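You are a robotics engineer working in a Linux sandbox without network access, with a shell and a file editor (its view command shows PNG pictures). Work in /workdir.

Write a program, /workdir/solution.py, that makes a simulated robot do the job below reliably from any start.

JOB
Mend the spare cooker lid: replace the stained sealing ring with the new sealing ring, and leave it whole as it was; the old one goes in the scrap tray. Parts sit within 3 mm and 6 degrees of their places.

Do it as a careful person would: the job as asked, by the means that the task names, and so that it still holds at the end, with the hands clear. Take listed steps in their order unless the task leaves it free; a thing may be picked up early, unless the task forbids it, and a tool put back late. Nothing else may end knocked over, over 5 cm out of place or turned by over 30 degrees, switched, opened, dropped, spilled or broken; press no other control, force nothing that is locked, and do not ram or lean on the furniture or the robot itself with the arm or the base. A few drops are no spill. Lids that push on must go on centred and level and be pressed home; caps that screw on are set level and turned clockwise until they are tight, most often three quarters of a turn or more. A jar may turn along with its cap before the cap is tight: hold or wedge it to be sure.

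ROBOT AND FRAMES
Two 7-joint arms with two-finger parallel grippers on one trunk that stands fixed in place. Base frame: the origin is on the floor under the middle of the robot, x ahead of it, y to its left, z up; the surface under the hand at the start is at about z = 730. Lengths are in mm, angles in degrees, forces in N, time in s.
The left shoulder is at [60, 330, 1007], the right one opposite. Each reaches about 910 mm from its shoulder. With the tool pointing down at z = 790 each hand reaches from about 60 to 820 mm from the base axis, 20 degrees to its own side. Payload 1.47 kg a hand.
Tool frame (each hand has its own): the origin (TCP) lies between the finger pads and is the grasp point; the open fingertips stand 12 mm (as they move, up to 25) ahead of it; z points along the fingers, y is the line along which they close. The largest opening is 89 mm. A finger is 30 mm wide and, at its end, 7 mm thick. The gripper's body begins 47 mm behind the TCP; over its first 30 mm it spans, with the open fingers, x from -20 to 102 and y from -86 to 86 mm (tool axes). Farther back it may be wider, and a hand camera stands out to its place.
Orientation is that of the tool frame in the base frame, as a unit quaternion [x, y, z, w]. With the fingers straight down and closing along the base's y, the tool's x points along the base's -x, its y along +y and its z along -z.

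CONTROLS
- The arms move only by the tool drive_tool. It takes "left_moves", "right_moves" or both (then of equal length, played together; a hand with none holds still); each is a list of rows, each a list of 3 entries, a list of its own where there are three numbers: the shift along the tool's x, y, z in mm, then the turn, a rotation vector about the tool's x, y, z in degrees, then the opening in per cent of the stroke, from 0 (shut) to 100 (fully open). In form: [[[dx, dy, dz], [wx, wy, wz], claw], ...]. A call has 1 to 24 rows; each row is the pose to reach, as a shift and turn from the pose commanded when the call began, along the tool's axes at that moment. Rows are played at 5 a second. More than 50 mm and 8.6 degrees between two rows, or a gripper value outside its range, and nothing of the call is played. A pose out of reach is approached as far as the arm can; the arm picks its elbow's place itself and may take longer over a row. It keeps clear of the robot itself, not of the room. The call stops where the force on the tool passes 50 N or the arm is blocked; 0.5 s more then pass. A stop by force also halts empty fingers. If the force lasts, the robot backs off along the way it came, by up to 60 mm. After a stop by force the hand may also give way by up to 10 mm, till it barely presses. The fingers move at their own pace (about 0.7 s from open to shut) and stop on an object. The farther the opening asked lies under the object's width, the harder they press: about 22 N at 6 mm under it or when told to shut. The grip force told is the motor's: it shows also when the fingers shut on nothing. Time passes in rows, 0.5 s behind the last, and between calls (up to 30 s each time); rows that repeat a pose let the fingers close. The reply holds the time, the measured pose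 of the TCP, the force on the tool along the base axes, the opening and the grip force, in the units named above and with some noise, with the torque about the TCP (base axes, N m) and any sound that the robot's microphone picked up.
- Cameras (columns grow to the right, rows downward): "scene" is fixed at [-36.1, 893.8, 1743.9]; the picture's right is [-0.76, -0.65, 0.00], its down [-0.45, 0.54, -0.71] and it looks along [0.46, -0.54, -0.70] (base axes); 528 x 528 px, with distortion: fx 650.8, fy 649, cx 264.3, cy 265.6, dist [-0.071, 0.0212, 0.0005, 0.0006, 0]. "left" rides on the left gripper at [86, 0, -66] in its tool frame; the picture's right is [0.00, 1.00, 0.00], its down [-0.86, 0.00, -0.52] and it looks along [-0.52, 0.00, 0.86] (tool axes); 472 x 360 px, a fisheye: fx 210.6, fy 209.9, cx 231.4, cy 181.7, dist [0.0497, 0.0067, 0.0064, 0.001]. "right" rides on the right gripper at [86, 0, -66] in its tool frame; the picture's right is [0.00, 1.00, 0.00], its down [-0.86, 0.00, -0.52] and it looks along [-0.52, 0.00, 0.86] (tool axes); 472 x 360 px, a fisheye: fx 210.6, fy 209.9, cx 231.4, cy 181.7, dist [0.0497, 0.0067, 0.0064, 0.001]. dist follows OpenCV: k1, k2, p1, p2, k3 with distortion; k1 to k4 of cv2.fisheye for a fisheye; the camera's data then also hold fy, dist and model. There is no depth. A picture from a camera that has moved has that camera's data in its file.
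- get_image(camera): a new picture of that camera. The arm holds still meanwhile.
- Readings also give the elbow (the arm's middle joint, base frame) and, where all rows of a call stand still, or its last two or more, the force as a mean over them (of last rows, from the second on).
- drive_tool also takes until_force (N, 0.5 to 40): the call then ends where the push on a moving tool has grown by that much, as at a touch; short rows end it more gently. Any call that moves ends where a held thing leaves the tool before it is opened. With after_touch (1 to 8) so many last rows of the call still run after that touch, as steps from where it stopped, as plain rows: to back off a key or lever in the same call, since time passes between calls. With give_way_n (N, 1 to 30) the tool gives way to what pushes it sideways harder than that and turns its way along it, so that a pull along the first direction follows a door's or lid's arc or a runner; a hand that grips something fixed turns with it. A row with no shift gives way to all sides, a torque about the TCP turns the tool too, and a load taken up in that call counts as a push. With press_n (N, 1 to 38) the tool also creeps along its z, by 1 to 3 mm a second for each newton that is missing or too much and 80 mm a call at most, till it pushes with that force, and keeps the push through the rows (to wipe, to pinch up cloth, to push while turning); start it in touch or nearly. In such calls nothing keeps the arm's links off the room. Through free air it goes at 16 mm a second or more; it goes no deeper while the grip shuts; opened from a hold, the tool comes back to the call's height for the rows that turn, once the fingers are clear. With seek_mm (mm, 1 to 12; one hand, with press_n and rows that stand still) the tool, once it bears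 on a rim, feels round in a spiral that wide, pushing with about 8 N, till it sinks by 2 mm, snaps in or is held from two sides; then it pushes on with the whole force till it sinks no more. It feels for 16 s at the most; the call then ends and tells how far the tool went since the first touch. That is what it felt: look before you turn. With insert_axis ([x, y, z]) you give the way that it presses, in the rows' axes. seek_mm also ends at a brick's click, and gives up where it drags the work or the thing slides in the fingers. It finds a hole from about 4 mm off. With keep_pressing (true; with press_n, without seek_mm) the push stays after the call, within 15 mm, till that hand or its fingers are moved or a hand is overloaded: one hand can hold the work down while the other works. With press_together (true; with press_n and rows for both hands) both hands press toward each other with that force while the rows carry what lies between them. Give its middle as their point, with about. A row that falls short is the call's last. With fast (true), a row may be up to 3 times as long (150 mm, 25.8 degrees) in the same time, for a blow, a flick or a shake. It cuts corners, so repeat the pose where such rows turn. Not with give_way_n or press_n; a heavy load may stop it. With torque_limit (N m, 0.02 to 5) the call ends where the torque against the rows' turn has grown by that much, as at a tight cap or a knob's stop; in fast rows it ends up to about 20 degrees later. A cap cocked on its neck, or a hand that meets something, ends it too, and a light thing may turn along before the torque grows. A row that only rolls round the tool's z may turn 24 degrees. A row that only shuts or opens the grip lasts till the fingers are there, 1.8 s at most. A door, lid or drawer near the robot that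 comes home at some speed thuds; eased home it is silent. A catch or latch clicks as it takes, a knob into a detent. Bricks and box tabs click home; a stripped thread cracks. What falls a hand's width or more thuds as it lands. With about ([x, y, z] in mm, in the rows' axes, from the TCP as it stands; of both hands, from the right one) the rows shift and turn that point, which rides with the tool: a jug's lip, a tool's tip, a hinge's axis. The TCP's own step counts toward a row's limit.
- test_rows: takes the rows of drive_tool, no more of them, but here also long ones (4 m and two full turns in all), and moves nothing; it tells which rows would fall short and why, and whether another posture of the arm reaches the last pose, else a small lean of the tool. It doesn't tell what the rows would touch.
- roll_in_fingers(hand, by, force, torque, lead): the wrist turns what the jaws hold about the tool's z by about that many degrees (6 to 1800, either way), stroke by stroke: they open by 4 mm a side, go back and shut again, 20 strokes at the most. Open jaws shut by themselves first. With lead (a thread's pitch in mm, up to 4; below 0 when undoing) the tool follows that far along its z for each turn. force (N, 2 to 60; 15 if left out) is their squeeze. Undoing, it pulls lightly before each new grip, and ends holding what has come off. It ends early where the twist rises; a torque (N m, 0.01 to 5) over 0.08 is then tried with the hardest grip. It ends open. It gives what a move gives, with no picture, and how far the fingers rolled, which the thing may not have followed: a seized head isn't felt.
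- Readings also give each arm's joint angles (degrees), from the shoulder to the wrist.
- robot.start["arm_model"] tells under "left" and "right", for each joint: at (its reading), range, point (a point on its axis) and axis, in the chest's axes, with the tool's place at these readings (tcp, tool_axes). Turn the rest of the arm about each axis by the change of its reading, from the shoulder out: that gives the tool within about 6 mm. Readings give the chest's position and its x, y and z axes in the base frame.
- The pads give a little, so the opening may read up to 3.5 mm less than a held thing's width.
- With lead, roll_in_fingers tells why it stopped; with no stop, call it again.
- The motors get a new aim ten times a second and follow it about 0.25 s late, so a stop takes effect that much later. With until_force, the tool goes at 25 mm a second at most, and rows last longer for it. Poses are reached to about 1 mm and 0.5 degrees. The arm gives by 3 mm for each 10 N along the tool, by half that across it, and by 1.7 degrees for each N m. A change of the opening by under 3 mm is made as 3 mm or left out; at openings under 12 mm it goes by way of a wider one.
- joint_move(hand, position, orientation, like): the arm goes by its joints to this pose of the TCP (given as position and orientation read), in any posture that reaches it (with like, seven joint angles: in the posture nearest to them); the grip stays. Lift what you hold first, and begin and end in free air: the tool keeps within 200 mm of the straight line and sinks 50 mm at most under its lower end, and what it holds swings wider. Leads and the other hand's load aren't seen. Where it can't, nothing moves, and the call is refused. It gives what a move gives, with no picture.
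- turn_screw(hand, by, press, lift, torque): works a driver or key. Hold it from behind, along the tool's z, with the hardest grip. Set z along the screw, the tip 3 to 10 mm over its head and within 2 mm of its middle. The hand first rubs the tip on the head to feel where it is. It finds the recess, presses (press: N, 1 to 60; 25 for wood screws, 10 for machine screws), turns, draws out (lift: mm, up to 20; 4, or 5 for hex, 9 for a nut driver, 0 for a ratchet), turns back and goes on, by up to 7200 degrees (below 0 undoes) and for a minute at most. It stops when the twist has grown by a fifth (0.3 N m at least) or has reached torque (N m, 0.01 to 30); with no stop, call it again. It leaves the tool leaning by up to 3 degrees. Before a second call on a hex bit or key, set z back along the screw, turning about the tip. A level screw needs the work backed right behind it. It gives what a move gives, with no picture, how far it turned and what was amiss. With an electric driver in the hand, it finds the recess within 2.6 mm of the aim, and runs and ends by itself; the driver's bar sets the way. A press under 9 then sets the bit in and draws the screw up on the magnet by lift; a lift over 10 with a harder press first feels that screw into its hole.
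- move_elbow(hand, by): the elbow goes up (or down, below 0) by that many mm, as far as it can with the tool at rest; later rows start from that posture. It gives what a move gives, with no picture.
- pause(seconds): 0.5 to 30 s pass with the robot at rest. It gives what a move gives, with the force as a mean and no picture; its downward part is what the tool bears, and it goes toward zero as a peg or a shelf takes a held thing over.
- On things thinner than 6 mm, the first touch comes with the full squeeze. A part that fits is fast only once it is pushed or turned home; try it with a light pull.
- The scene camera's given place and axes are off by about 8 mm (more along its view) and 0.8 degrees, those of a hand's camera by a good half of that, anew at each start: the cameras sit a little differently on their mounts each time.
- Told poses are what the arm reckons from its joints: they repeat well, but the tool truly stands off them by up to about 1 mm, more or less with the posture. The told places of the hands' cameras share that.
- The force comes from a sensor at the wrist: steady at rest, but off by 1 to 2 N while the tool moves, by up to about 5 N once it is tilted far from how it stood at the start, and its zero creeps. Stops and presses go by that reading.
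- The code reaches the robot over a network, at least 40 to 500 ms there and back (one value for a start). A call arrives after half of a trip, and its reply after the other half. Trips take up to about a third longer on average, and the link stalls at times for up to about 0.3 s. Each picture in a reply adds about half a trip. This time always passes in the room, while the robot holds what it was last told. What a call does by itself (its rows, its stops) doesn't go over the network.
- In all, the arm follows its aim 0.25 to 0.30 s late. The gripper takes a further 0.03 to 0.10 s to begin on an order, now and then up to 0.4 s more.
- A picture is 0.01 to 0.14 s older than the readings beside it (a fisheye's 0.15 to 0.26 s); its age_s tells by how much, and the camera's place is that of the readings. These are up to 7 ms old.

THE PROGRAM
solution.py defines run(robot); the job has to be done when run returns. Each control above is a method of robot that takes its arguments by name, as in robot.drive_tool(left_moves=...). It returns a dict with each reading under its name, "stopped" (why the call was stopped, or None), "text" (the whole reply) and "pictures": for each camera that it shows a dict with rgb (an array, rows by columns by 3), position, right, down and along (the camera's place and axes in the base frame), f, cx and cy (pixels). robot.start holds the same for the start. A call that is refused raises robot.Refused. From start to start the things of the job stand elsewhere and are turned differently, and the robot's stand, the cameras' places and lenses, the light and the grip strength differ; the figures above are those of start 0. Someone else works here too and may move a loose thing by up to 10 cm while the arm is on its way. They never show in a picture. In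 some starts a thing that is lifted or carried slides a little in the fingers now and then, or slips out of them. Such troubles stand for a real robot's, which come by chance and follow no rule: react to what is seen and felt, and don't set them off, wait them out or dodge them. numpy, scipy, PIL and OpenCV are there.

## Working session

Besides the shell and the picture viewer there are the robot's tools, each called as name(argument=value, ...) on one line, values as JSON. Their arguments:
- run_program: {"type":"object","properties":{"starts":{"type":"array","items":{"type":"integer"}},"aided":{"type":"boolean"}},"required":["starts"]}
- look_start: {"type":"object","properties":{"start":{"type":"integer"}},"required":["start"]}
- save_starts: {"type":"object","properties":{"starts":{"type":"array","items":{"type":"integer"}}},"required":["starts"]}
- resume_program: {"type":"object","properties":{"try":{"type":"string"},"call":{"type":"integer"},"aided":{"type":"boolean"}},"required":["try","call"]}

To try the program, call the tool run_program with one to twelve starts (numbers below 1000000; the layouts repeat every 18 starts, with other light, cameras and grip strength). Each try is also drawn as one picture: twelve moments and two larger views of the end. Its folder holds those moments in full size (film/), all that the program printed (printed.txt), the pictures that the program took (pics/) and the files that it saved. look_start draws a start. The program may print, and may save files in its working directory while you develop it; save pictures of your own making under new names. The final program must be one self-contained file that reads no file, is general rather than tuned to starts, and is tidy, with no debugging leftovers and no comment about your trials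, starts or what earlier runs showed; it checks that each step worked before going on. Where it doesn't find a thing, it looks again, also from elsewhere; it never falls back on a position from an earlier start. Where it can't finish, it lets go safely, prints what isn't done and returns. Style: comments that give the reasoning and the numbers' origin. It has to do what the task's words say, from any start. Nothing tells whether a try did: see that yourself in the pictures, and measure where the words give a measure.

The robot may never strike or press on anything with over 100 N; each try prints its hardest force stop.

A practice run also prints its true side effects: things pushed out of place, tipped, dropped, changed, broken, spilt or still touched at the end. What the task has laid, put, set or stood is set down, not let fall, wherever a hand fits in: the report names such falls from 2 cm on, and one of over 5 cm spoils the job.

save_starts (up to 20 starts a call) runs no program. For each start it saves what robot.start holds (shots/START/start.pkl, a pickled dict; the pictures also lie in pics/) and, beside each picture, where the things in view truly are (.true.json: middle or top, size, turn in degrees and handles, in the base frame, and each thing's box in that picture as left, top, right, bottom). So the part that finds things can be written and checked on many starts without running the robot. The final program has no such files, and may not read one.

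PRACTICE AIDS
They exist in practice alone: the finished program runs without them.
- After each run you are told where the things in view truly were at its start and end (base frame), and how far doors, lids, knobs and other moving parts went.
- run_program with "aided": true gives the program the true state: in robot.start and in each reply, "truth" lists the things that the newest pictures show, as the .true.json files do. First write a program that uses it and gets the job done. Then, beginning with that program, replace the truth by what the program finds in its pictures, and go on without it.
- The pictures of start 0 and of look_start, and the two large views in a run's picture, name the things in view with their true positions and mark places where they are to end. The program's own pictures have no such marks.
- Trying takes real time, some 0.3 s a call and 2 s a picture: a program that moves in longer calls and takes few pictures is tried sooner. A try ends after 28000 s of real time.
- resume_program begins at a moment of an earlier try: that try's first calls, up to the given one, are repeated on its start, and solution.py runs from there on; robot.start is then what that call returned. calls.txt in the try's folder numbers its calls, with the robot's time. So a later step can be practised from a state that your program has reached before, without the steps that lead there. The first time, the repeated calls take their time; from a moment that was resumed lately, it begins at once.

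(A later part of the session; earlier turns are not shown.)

resume_program(try="010_start8", call=205, aided=true)

```text
start 8: the program ran to its end; ended at 364 s after 82 calls; force stops 0; side effects: none; picture: runs/013_start8/film.png
truly, at the start (base frame, mm): new sealing ring middle [555.0, 283.0, 738.0], turned -5.0 degrees; liner plate middle [600.0, -60.0, 814.0], turned -90.0 degrees; liner retaining cap middle [600.0, -60.0, 833.0], turned -90.0 degrees; vent shield middle [600.0, -4.0, 817.0], turned -90.0 degrees; float valve cap middle [640.0, -100.0, 815.0], turned -90.0 degrees; stained sealing ring middle [600.0, -60.0, 796.0], turned -90.0 degrees; scrap top [582.0, -371.0, 734.0], turned -67.0 degrees; spare cooker lid middle [600.0, -60.0, 787.0], turned -90.0 degrees
truly, at the end (base frame, mm): new sealing ring middle [598.0, -61.0, 796.0], turned -6.0 degrees; liner plate middle [598.0, -59.0, 814.0], turned -91.0 degrees; liner retaining cap middle [599.0, -60.0, 833.0], turned -86.0 degrees; vent shield middle [599.0, -4.0, 817.0], turned -92.0 degrees; float valve cap middle [639.0, -100.0, 817.0], turned -91.0 degrees; stained sealing ring middle [581.0, -371.0, 742.0], turned -111.0 degrees; scrap top [582.0, -371.0, 734.0], turned -67.0 degrees; spare cooker lid middle [599.0, -60.0, 787.0], turned -90.0 degrees; leaflet middle [881.0, -38.0, 863.0], turned -88.0 degrees; scrap tray middle [582.0, -371.0, 740.0], turned -67.0 degrees; vent weight middle [398.0, 635.0, 750.0], turned -90.0 degrees
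orange [0.2, -2.3, -3.2, -5.3, -5.3, -5.0, -5.8, -5.9, -8.9, -8.3, -8.1, -9.1] ([641.0, -99.0, 819.0], -91.0, 1)
touch [642.2, -99.6, 839.6] ([642.0, -100.0, 818.0], -91.0, 0)
6 [642.0, -100.2, 838.6] [-4.7, -1.9, 9.8] None [642.0, -100.0, 817.0]
8 [642.0, -100.2, 838.5] [-4.8, -1.8, 9.5] None [642.0, -100.0, 817.0]
10 [642.0, -100.2, 838.4] [-4.3, -1.2, 11.5] None [642.0, -100.0, 817.0]
12 [642.0, -100.2, 838.3] [-3.7, -1.0, 13.9] None [642.0, -100.0, 817.0]
14 [642.1, -100.2, 838.2] [-3.0, -1.3, 16.1] None [642.0, -100.0, 817.0]
16 [642.1, -100.0, 838.2] [-3.5, -1.8, 17.5] None [642.0, -100.0, 817.0]
20 [642.2, -100.0, 837.8] [-4.3, -1.8, 22.5] None [642.0, -100.0, 817.0]
24 [642.2, -99.9, 836.5] [-2.4, -0.7, 24.4] None [642.0, -100.0, 817.0]
([642.0, -100.0, 817.0], -91.0, 0) ([601.0, -61.0, 787.0], -90.0, 0)
vent [11.2, 11.2, 9.6, 9.7, 8.0, 8.2, 8.2, 6.6, 6.6, 5.1, 5.0, 5.1] ([598.0, -2.0, 817.0], -91.0, 0)
touch [598.7, -8.3, 832.5] ([598.0, -2.0, 817.0], -91.0, 0)
6 [598.6, -8.3, 832.2] [1.2, -1.3, 6.0] None [598.0, -2.0, 817.0]
8 [598.6, -8.3, 832.2] [-0.3, -2.4, 9.1] None [598.0, -2.0, 817.0]
10 [598.5, -8.3, 832.1] [1.3, -1.3, 9.8] None [598.0, -2.0, 817.0]
12 [598.5, -8.3, 832.1] [-0.4, -2.3, 12.8] None [598.0, -2.0, 817.0]
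14 [598.5, -8.3, 832.0] [0.7, -2.7, 15.1] None [598.0, -2.0, 817.0]
16 [598.5, -8.5, 832.1] [1.0, -2.4, 17.2] None [598.0, -2.0, 817.0]
20 [598.5, -8.5, 832.1] [0.4, -2.9, 21.0] None [598.0, -2.0, 817.0]
24 [598.5, -8.5, 832.0] [-0.9, -3.6, 26.3] None [598.0, -2.0, 817.0]
([598.0, -2.0, 817.0], -91.0, 0) ([599.0, -58.0, 787.0], -89.0, 0)
black [0.3, 0.4, -1.5, -1.5, -1.4, -2.5, -2.5, -3.3, -3.3, -4.8, -4.8, -5.9] ([599.0, -60.0, 834.0], -86.0, 0)
touch [595.6, -59.6, 845.0] ([599.0, -60.0, 833.0], -86.0, 0)
6 [595.5, -59.6, 844.7] [-0.4, -2.9, 6.9] None [599.0, -60.0, 833.0]
8 [595.5, -59.6, 844.7] [0.1, -2.5, 9.0] None [599.0, -60.0, 833.0]
10 [595.5, -59.6, 844.7] [-0.8, -3.0, 10.6] None [599.0, -60.0, 833.0]
12 [595.4, -59.6, 844.6] [0.3, -3.4, 12.6] None [599.0, -60.0, 833.0]
14 [595.3, -59.6, 844.6] [0.6, -3.2, 14.7] None [599.0, -60.0, 833.0]
16 [595.5, -59.6, 844.2] [-0.7, -4.0, 17.0] None [599.0, -60.0, 833.0]
20 [595.5, -60.0, 840.7] [2.5, -1.7, 16.9] None [599.0, -60.0, 833.0]
24 [594.7, -60.1, 837.8] [3.1, -2.5, 21.6] None [599.0, -60.0, 833.0]
([599.0, -60.0, 833.0], -86.0, 0) ([599.0, -60.0, 787.0], -90.0, 0)
```

```bash
cd /workdir; ls; ls dev runs; cat dev/aided2.py
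```

```text
dev
pics
runs
shots
solution.py
start0
v
dev:
aided.py
aided2.py
base.py
e0.npy
geo.py
lg.sh
m1.py
m2.py
m3.py
mont.py

runs:
002_start0
003_start0
004_start0
005_start0
006_start0
007_start0
008_start1
008_start15
008_start16
008_start2
008_start3
008_start4
009_start2
010_start1
010_start10
010_start14
010_start15
010_start17
010_start19
010_start2
010_start5
010_start6
010_start7
010_start8
010_start9
011_start5
012_start8
013_start8
import numpy as np, cv2, pickle, math
from scipy.spatial.transform import Rotation as Rot
DOWN = np.array([[-1.,0,0],[0,1,0],[0,0,-1]])
def rz(d): return Rot.from_euler('z', d, degrees=True).as_matrix()
def ry(d): return Rot.from_euler('y', d, degrees=True).as_matrix()
def down(yaw=0., lean=0.): return rz(yaw) @ ry(-lean) @ DOWN
SHORT={'new sealing ring':'new','liner plate':'plate','liner retaining cap':'black','vent shield':'vent','float valve cap':'orange','stained sealing ring':'old','spare cooker lid':'lid','scrap':'tray'}
T={}; N=[0]; PICS=[]
def say(*a): print(*a, file=open('log.txt','a'))
def upd(g):
    ch=[]
    for t in g.get('truth',[]):
        if t['name'] in SHORT:
            k=SHORT[t['name']]; v=(list(t.get('centre',t.get('top'))),t['yaw'],t.get('tilt',0))
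            if T.get(k)!=v: ch.append(f"{k}:{','.join(str(int(x)) for x in v[0])}/{int(v[1])}/{v[2]}")
            T[k]=v
    return ' '.join(ch)
def tip(w): return np.interp(w,[0,10,20,30,40,60,88.8],[24.8,25.5,25.8,25.3,24.5,21.5,12.8])
class Arm:
    def __init__(s, robot, side):
        s.r, s.side = robot, side; s.last = robot.start; s.claw=100.
        s.cp, s.cR = s.p, s.R; s.sg = 1 if side=='left' else -1
        s.sh=np.array([60,330*s.sg,1007.])
    @property
    def p(s): return np.array(s.last[s.side+'_position'], float)
    @property
    def R(s): return Rot.from_quat(s.last[s.side+'_orientation']).as_matrix()
    @property
    def w(s): return s.last[s.side+'_gripper_width']
    def stretch(s,p,R):
        v=np.array(p)-247*R[:,2]-s.sh; h=v@R[:,2]
        return math.hypot(math.sqrt(v@v-h*h)-76,h)
    def lean(s,p,yaw=0):
        for l in range(0,35):
            if s.stretch(p,down(yaw,-l))<625: return -l
        return -34
    def out(s,p): return math.degrees(math.atan2(p[1]-s.sh[1],p[0]-s.sh[0]))+180*s.sg
    def drive(s, rows, tag='', **kw):
        l = s.last = s.r.drive_tool(**{s.side+'_moves': rows}, **kw); N[0]+=1
        e = Rot.from_matrix(s.R @ DOWN.T).as_rotvec(degrees=True)
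        extra = [x for x in l['text'].split('\n') if not x.startswith(('left_','right_','chest','clock','left joints','right joints','stopped'))]
        say(f"{N[0]} [{l['clock']:.1f}] {s.side[0]} {tag} p={s.p.tolist()} r={np.round(e,1).tolist()} f={l[s.side+'_wrist_force']} j7={int(l[s.side+'_joint angles'][6])} ey={int(l[s.side+'_elbow'][1])} w={s.w} {(l['stopped'] or '').split(';')[0].replace('the force on the tool changed by as much as was asked','TOUCH')} {extra or ''} {upd(l)}")
        return l
    def go(s, p, R=None, mm=None, step=35., tag='', hold=0, **kw):
        p = np.array(p, float); R = s.cR if R is None else R
        if mm is not None: s.claw = min(100., max(0., mm/88.8*100))
        while True:
            d = s.cR.T @ (p - s.cp); w = Rot.from_matrix(s.cR.T @ R).as_rotvec(degrees=True)
            n = max(1, int(math.ceil(max(np.linalg.norm(d)/step, np.linalg.norm(w)/8.)))); m = min(n, 24-hold)
            rows = [[list(d*(i+1)/n), list(w*(i+1)/n), s.claw] for i in range(m)]
            if m == n: rows += [rows[-1]]*hold
            l=s.drive(rows, tag, **kw)
            if l['stopped'] or 'out of reach' in l['text'] or 'press_n' in kw: s.cp,s.cR=s.p,s.R; return l
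            s.cp=s.cp+s.cR@d*m/n; s.cR=s.cR@Rot.from_rotvec(w*m/n,degrees=True).as_matrix()
            s.cp=s.cp+.3*(s.p-s.cp)
            if m == n: return l
    def grip(s, mm): return s.go(s.cp,mm=mm,hold=1,tag='grip')
    def pic(s, name, cam=None):
        cam = cam or s.side
        g = s.r.get_image(camera=cam); N[0]+=1
        say(N[0],'pic',name,upd(g))
        pickle.dump(dict(pictures=g['pictures'],truth=dict(T),p=s.p,R=s.R,w=s.w,side=s.side), open(f'{N[0]:03d}_{name}.pkl','wb'))
def P(k): return np.array(T[k][0],float)
CAP={'orange':(16,16),'vent':(30,19),'black':(26,20),'plate':(34,19)}
Y=[0]
def check(A,k,tag,ref):
    d=A.R.T@(P(k)-A.p)
    y=T[k][1]-math.degrees(math.atan2(A.R[1,1],A.R[0,1])); dy=0 if tag=='up' else (y-Y[0]+180)%360-180; Y[0]=y
    if np.linalg.norm(d-ref)>2.2 or T[k][2]>2 or abs(dy)>4: print(f'TROUBLE {k} {tag} call {N[0]} off={np.round(d-ref,1).tolist()} dyaw={dy:.0f} tilt={T[k][2]} w={A.w}')
    return d
def transfer(A,k,dest,R,fit):
    dia,h=CAP[k]; o=P(k); z0=o[2]-h/2+(3 if k=='plate' else 0)
    up=-R[:,2]; dip=15*abs(R[2,0])
    off=up*tip(dia)+[0,0,2.5+dip]; off[:2]=up[:2]*(tip(dia)-6)
    if A.cp[2]<870: A.go([*A.cp[:2],885])
    A.go([*(o[:2]+off[:2]),885],R,mm=dia+14)
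    A.go([*(o[:2]+off[:2]),z0+off[2]+30],hold=1); A.pic(k+'_pre')
    if np.linalg.norm(P(k)-o)>3:
        print('MOVED',k,o,P(k),N[0]); return transfer(A,k,dest,R,fit)
    A.go([*(o[:2]+off[:2]),z0+off[2]],until_force=4,step=5)
    A.grip(0); A.pic(k+'_grip'); ref=A.R.T@(P(k)-A.p)
    if not fit: A.go(A.cp+[0,0,8],step=2)
    A.go([*A.cp[:2],882],step=20); A.pic(k+'_up'); d=check(A,k,'up',ref)
    if fit and k=='plate': R=rz(-90-T[k][1])@R
    A.go([*(np.array(dest[:2])-(R@ref)[:2]),882],R,step=30); A.pic(k+'_over'); d=check(A,k,'over',d)
    if A.w<dia-5:
        A.go(A.cp+[0,0,60],mm=88.8); A.pic('lost'); A.pic('lost','scene'); A.r.pause(seconds=5); N[0]+=1; A.pic('lost'); A.pic('lost','scene'); print('LOST',k,T[k]); raise StopIteration
    ref=d
    if fit and k=='plate': R=rz(-90-T[k][1])@R; A.go(A.cp,R)
    t=np.array(dest,float)-R@ref
    if not fit:
        A.go(t+[0,0,8]); A.go(t-[0,0,6],until_force=2,step=2)
    else:
        hz=38 if k=='plate' else 20
        for dx,dy in [(0,0),(1,0),(-1,0),(0,1),(0,-1),(1,1),(-1,1),(1,-1),(-1,-1)]:
            A.go(t+[dx,dy,hz],hold=1)
            if dx==dy==0: A.pic(k+'_hover'); check(A,k,'hover',d)
            A.go(t+[dx,dy,-4],until_force=2.5,step=2,tag='tap')
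            if A.p[2]<t[2]+4: break
        else: print('NOFIT',k)
        if k!='plate':
            l=A.go(A.cp,hold=5,press_n=16,tag='press')
            if 'snap' not in l['text']: print('NOSNAP',k)
    A.pic(k+'_down'); A.grip(dia+12); A.go([*A.cp[:2],885]); A.pic(k+'_done')
def ring(A,k,yaw,dest,yaw2):
    o=P(k); R=down(yaw); R2=down(yaw2); sd=-A.sg
    g=o+R[:,1]*-94*sd; g[2]=o[2]+8-7+25.6
    A.go([*g[:2],890],R,mm=26); A.go(g+[0,0,40],hold=1); A.pic(k+'_pre')
    if np.linalg.norm(P(k)-o)>3:
        print('MOVED',k,o,P(k),N[0]); return ring(A,k,yaw,dest,yaw2)
    A.go(g,until_force=4,step=5); A.grip(0); A.pic(k+'_grip'); ref=A.R.T@(P(k)-A.p)
    A.go([*A.cp[:2],882],step=20); A.pic(k+'_up'); d=check(A,k,'up',ref)
    t=P(dest)-R2@ref; t[2]=(742 if dest=='tray' else 796)-ref@R2[2]; o=P(dest)
    A.go([*t[:2],882],R2,step=30); A.pic(k+'_over'); d=check(A,k,'over',d)
    if A.w<6: print('LOST',k,T[k]); A.go(A.cp+[0,0,40],mm=88.8); A.pic('lost'); A.pic('lost','scene'); raise StopIteration
    if np.linalg.norm(P(dest)-o)>3: print('MOVED',dest,o,P(dest),N[0])
    t[:2]=(P(dest)-R2@d)[:2]
    A.go(t+[0,0,24],hold=1); A.pic(k+'_hover'); check(A,k,'hover',d)
    A.go(t-[0,0,4],until_force=2.5,step=2); A.pic(k+'_down'); A.grip(22); A.go([*A.cp[:2],900]); A.pic(k+'_done')

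def home(A):
    if A.cp[2]<920: A.go([*A.cp[:2],920])
    A.go([400,A.sg*260,980],down(A.sg*150),mm=88.8,step=45)
def posture(A):
    l=A.last=A.r.joint_move(hand=A.side,position=[400,A.sg*260,1000],orientation=Rot.from_matrix(down(A.sg*150)).as_quat().tolist(),like=[12,-20,0,130,0,70,-20]); N[0]+=1
    A.cp,A.cR=A.p,A.R; say(N[0],l['clock'],'JM',A.p,l[A.side+'_joint angles'],l['stopped'])
def calib(A):
    c=P('lid'); o=A.out(c)
    for i,(dyaw,z,back) in enumerate(((0,960,60),(95,890,60),(-95,890,60),(0,885,30))):
        yaw=o+dyaw; u=(c-A.sh)*[1,1,0]; u/=np.linalg.norm(u)
        p=np.array([c[0],c[1],z])-u*back
        R=down(yaw)
        for l in range(35):
            R=Rot.from_rotvec(np.cross(u,[0,0,1])*l,degrees=True).as_matrix()@down(yaw)
            if A.stretch(p,R)<620: break
        if i==2: A.go(p,down(o,A.lean(p,o)),step=45)
        A.go(p,R,step=45,hold=1); A.pic(f'cal{A.side[0]}{i}')
def run(robot):
    upd(robot.start); L,Rr=Arm(robot,'left'),Arm(robot,'right')
    c=P('lid'); A,B=(L,Rr) if c[1]>15 else (Rr,L)
    try:
        posture(A); A.pic('home'); posture(B); B.pic('home'); calib(B); home(B); calib(A)
        seat={k:P(k) for k in CAP}
        park={'orange':[c[0]-180,c[1]-A.sg*100,738],'vent':[c[0]-240,c[1]-A.sg*130,739.5],'black':[c[0]-300,c[1]-A.sg*130,740],'plate':[c[0]-245,c[1]+A.sg*20,739.5]}
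        Rk={k:down(A.out(seat[k]),A.lean([*seat[k][:2],885],A.out(seat[k]))) for k in CAP}
        for k in ('orange','vent','black','plate'): transfer(A,k,park[k],Rk[k],False)
        if A is L: home(L)
        ty=(T['tray'][1]+45+150)%90-150
        ring(Rr,'old',-90,'tray',ty); home(Rr)
        ring(L,'new',90,'lid',90)
        if A is Rr: home(L)
        for k in ('plate','black','vent','orange'): transfer(A,k,seat[k]+[*(P('lid')-c)[:2],0],Rk[k],True)
        p=[c[0]-30,c[1],900]; A.go(p,down(A.out(c),A.lean(p,A.out(c))),mm=88.8); A.pic('end'); home(A)
    except StopIteration: pass
```

```bash
cd /workdir; cat dev/geo.py; cat dev/mont.py; cat dev/lg.sh; nproc; free -g; python3 -c "import cv2, scipy, numpy; print(cv2.__version__, scipy.__version__, numpy.__version__)"
```

```text
import numpy as np, cv2, pickle
from scipy.spatial.transform import Rotation as Rot
from scipy.optimize import least_squares
from scipy.ndimage import map_coordinates
class View:
    def __init__(s,pic):
        s.pic=pic; s.rgb=pic['rgb']; s.img=cv2.GaussianBlur(s.rgb.astype(np.float32),(0,0),0.6)
        s.c=np.array(pic['position'],float)
        M=np.array([pic['right'],pic['down'],pic['along']],float).T
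        u,_,vt=np.linalg.svd(M); s.M=u@vt
    def pose(s,e):
        return s.c+s.M@e[:3], s.M@Rot.from_rotvec(e[3:6],degrees=True).as_matrix()
    def proj(s,P,e=np.zeros(6)):
        c,M=s.pose(e); q=(np.asarray(P,float)-c)@M; p=s.pic; k=p['dist']
        r=np.hypot(q[...,0],q[...,1])+1e-9; t=np.arctan2(r,q[...,2]); t2=t*t
        d=t*(1+t2*(k[0]+t2*(k[1]+t2*(k[2]+t2*k[3]))))/r
        return np.stack([p['f']*d*q[...,0]+p['cx'],p['fy']*d*q[...,1]+p['cy']],-1)
    def sample(s,uv):
        return np.stack([map_coordinates(s.img[...,i],[uv[...,1],uv[...,0]],order=1,mode='nearest') for i in range(3)],-1)
def load(f):
    d=pickle.load(open(f,'rb')); return View(list(d['pictures'].values())[0])
def circ(c,r,a): return np.stack([c[0]+r*np.cos(a),c[1]+r*np.sin(a),c[2]+0*a],-1)
def edges(v,e,c,r,rng,n=90):
    a=np.linspace(0,2*np.pi,n,endpoint=False)
    p=v.proj(circ(c,r,a),e); t=v.proj(circ(c,r,a+.01),e)-p; nn=np.stack([t[:,1],-t[:,0]],-1); nn/=np.linalg.norm(nn,axis=1)[:,None]
    o=v.proj(circ(c,r+.5,a),e)-p; nn*=np.sign((nn*o).sum(1))[:,None]
    s=np.arange(-rng,rng+.01,.25); S=v.sample(p[:,None]+s[None,:,None]*nn[:,None])
    return a,p,nn,s,S
import sys,pickle,cv2,numpy as np
from PIL import Image
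def load(f):
    if f.endswith('.pkl'):
        return list(pickle.load(open(f,'rb'))['pictures'].values())[0]['rgb']
    return np.array(Image.open(f).convert('RGB'))
def mont(ims,cols,k,out,names=None):
    ims=[cv2.resize(i,None,fx=k,fy=k,interpolation=cv2.INTER_CUBIC) for i in ims]
    h=max(i.shape[0] for i in ims); w=max(i.shape[1] for i in ims)
    rows=(len(ims)+cols-1)//cols
    M=np.zeros((rows*h,cols*w,3),np.uint8)
    for n,i in enumerate(ims):
        i=i.copy()
        if names: cv2.putText(i,names[n],(3,14),0,0.5,(255,255,0),1)
        M[n//cols*h:n//cols*h+i.shape[0],n%cols*w:n%cols*w+i.shape[1]]=i
    Image.fromarray(M).save(out)
if __name__=='__main__':
    out,cols,k=sys.argv[1],int(sys.argv[2]),float(sys.argv[3])
    fs=sys.argv[4:]
    mont([load(f) for f in fs],cols,k,out,[f.split('/')[-1] for f in fs])
#!/bin/bash
awk -v a=$2 -v b=$3 '$1>=a && $1<=b' runs/$1/log.txt | sed -E 's/stopped in row ([0-9]+) \([a-z]+ hand\)/row\1/; s/, /,/g; s/j7=[-0-9]* ey=[-0-9]* //; s/ r=\[[^]]*\]//; s/\[[0-9.]*\] //' | cut -c1-${4:-200}; echo
2
               total        used        free      shared  buff/cache   available
Mem:               3           0           3           0           0           3
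Swap:              0           0           0
4.12.0 1.16.1 2.3.5
```

```bash
cd /workdir; ls runs/010_start5; python3 dev/mont.py v/a.png 4 1 runs/010_start5/*home.pkl runs/010_start5/*cal*.pkl runs/010_start5/*end.pkl; cat dev/m3.py | head -80
```

```text
002_home.pkl
004_home.pkl
006_call0.pkl
008_call1.pkl
011_call2.pkl
013_call3.pkl
017_calr0.pkl
019_calr1.pkl
022_calr2.pkl
024_calr3.pkl
027_orange_pre.pkl
030_orange_grip.pkl
033_orange_up.pkl
035_orange_over.pkl
038_orange_down.pkl
041_orange_done.pkl
044_vent_pre.pkl
047_vent_grip.pkl
050_vent_up.pkl
052_vent_over.pkl
055_vent_down.pkl
058_vent_done.pkl
061_black_pre.pkl
064_black_grip.pkl
067_black_up.pkl
069_black_over.pkl
072_black_down.pkl
075_black_done.pkl
078_plate_pre.pkl
081_plate_grip.pkl
084_plate_up.pkl
086_plate_over.pkl
089_plate_down.pkl
092_plate_done.pkl
095_old_pre.pkl
098_old_grip.pkl
100_old_up.pkl
102_old_over.pkl
104_old_hover.pkl
106_old_down.pkl
109_old_done.pkl
114_new_pre.pkl
117_new_grip.pkl
119_new_up.pkl
121_new_over.pkl
123_new_hover.pkl
125_new_down.pkl
128_new_done.pkl
133_plate_pre.pkl
136_plate_grip.pkl
138_plate_up.pkl
140_plate_over.pkl
143_plate_hover.pkl
145_plate_down.pkl
148_plate_done.pkl
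151_black_pre.pkl
154_black_grip.pkl
156_black_up.pkl
158_black_over.pkl
160_black_hover.pkl
163_black_down.pkl
166_black_done.pkl
169_vent_pre.pkl
172_vent_grip.pkl
174_vent_up.pkl
176_vent_over.pkl
178_vent_hover.pkl
183_vent_down.pkl
186_vent_done.pkl
189_orange_pre.pkl
192_orange_grip.pkl
194_orange_up.pkl
196_orange_over.pkl
198_orange_hover.pkl
201_orange_down.pkl
204_orange_done.pkl
206_end.pkl
calls.txt
film
film.png
log.txt
pics
printed.txt
solution.py
import sys; sys.path.insert(0,'dev')
from geo import *
from mont import mont
out=[]
for s in range(18):
    d=pickle.load(open(f'shots/{s}/start.pkl','rb'))
    X,Y=np.meshgrid(np.arange(1000,100,-5.),np.arange(800,-800,-5.),indexing='ij')
    P=np.stack([X,Y,730+0*X],-1)
    L,R=View(d['pictures']['left']),View(d['pictures']['right'])
    im=np.where((Y>(L.c[1]+R.c[1])/2)[...,None],L.sample(L.proj(P)),R.sample(R.proj(P))).astype(np.uint8).copy()
    for x in (200,300): cv2.line(im,(0,int((1000-x)/5)),(320,int((1000-x)/5)),(0,255,0))
    for y in (-600,0,600): cv2.line(im,(int((800-y)/5),130),(int((800-y)/5),180),(0,255,0))
    out.append(im)
mont(out,4,1.4,'v/a.png',[str(i) for i in range(18)])
```

View /workdir/v/a.png

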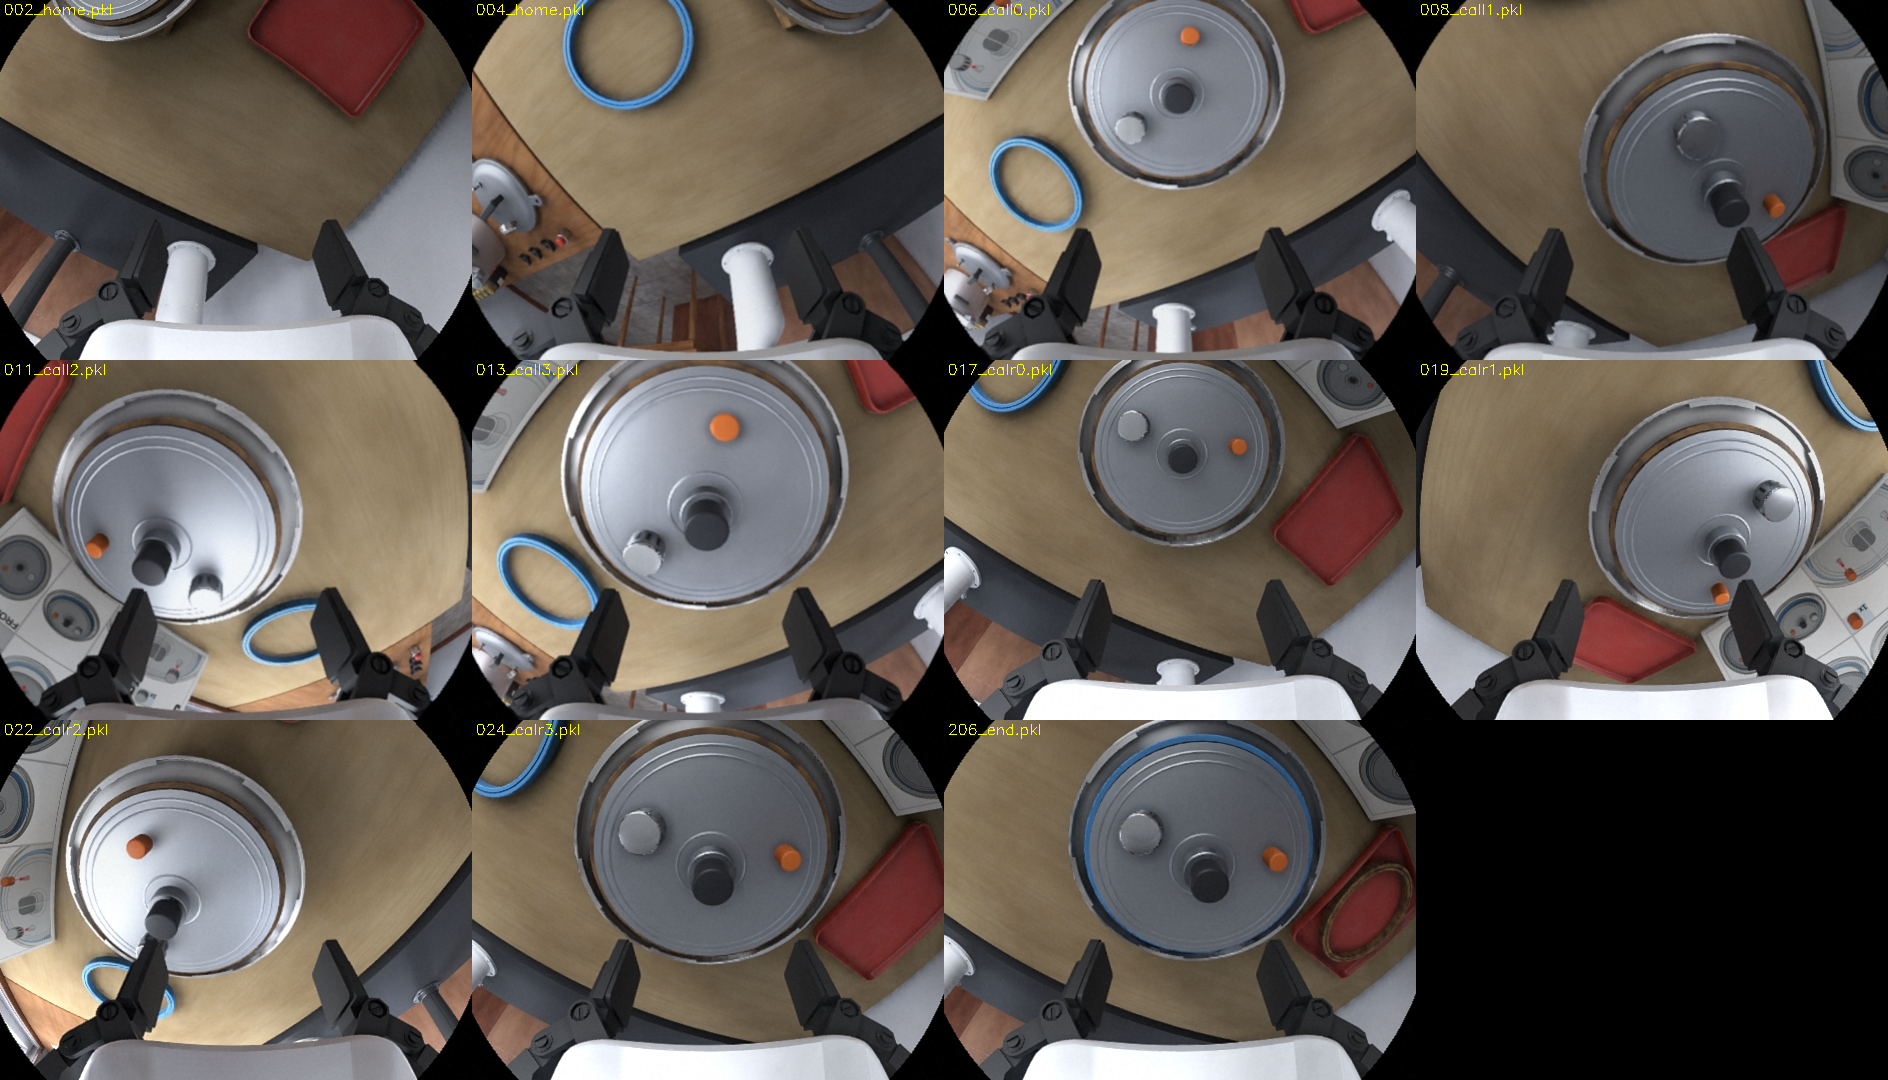

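View /workdir/start0/pics/000_scene.png

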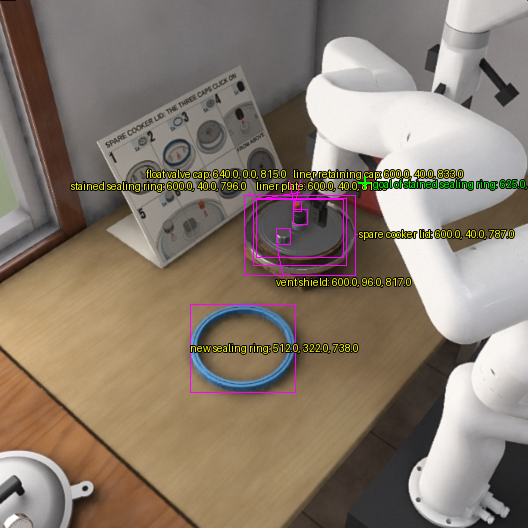

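```bash
cd /workdir; R=runs/010_start5; python3 dev/mont.py v/a.png 4 1 $R/078* $R/081* $R/084* $R/086* $R/092* $R/095* $R/098* $R/102* $R/114* $R/117* $R/121* $R/123* ; python3 dev/mont.py v/b.png 4 1 $R/133* $R/136* $R/140* $R/143* $R/151* $R/154* $R/160* $R/169* $R/172* $R/178* $R/189* $R/198*
```

```text
(no output)
```

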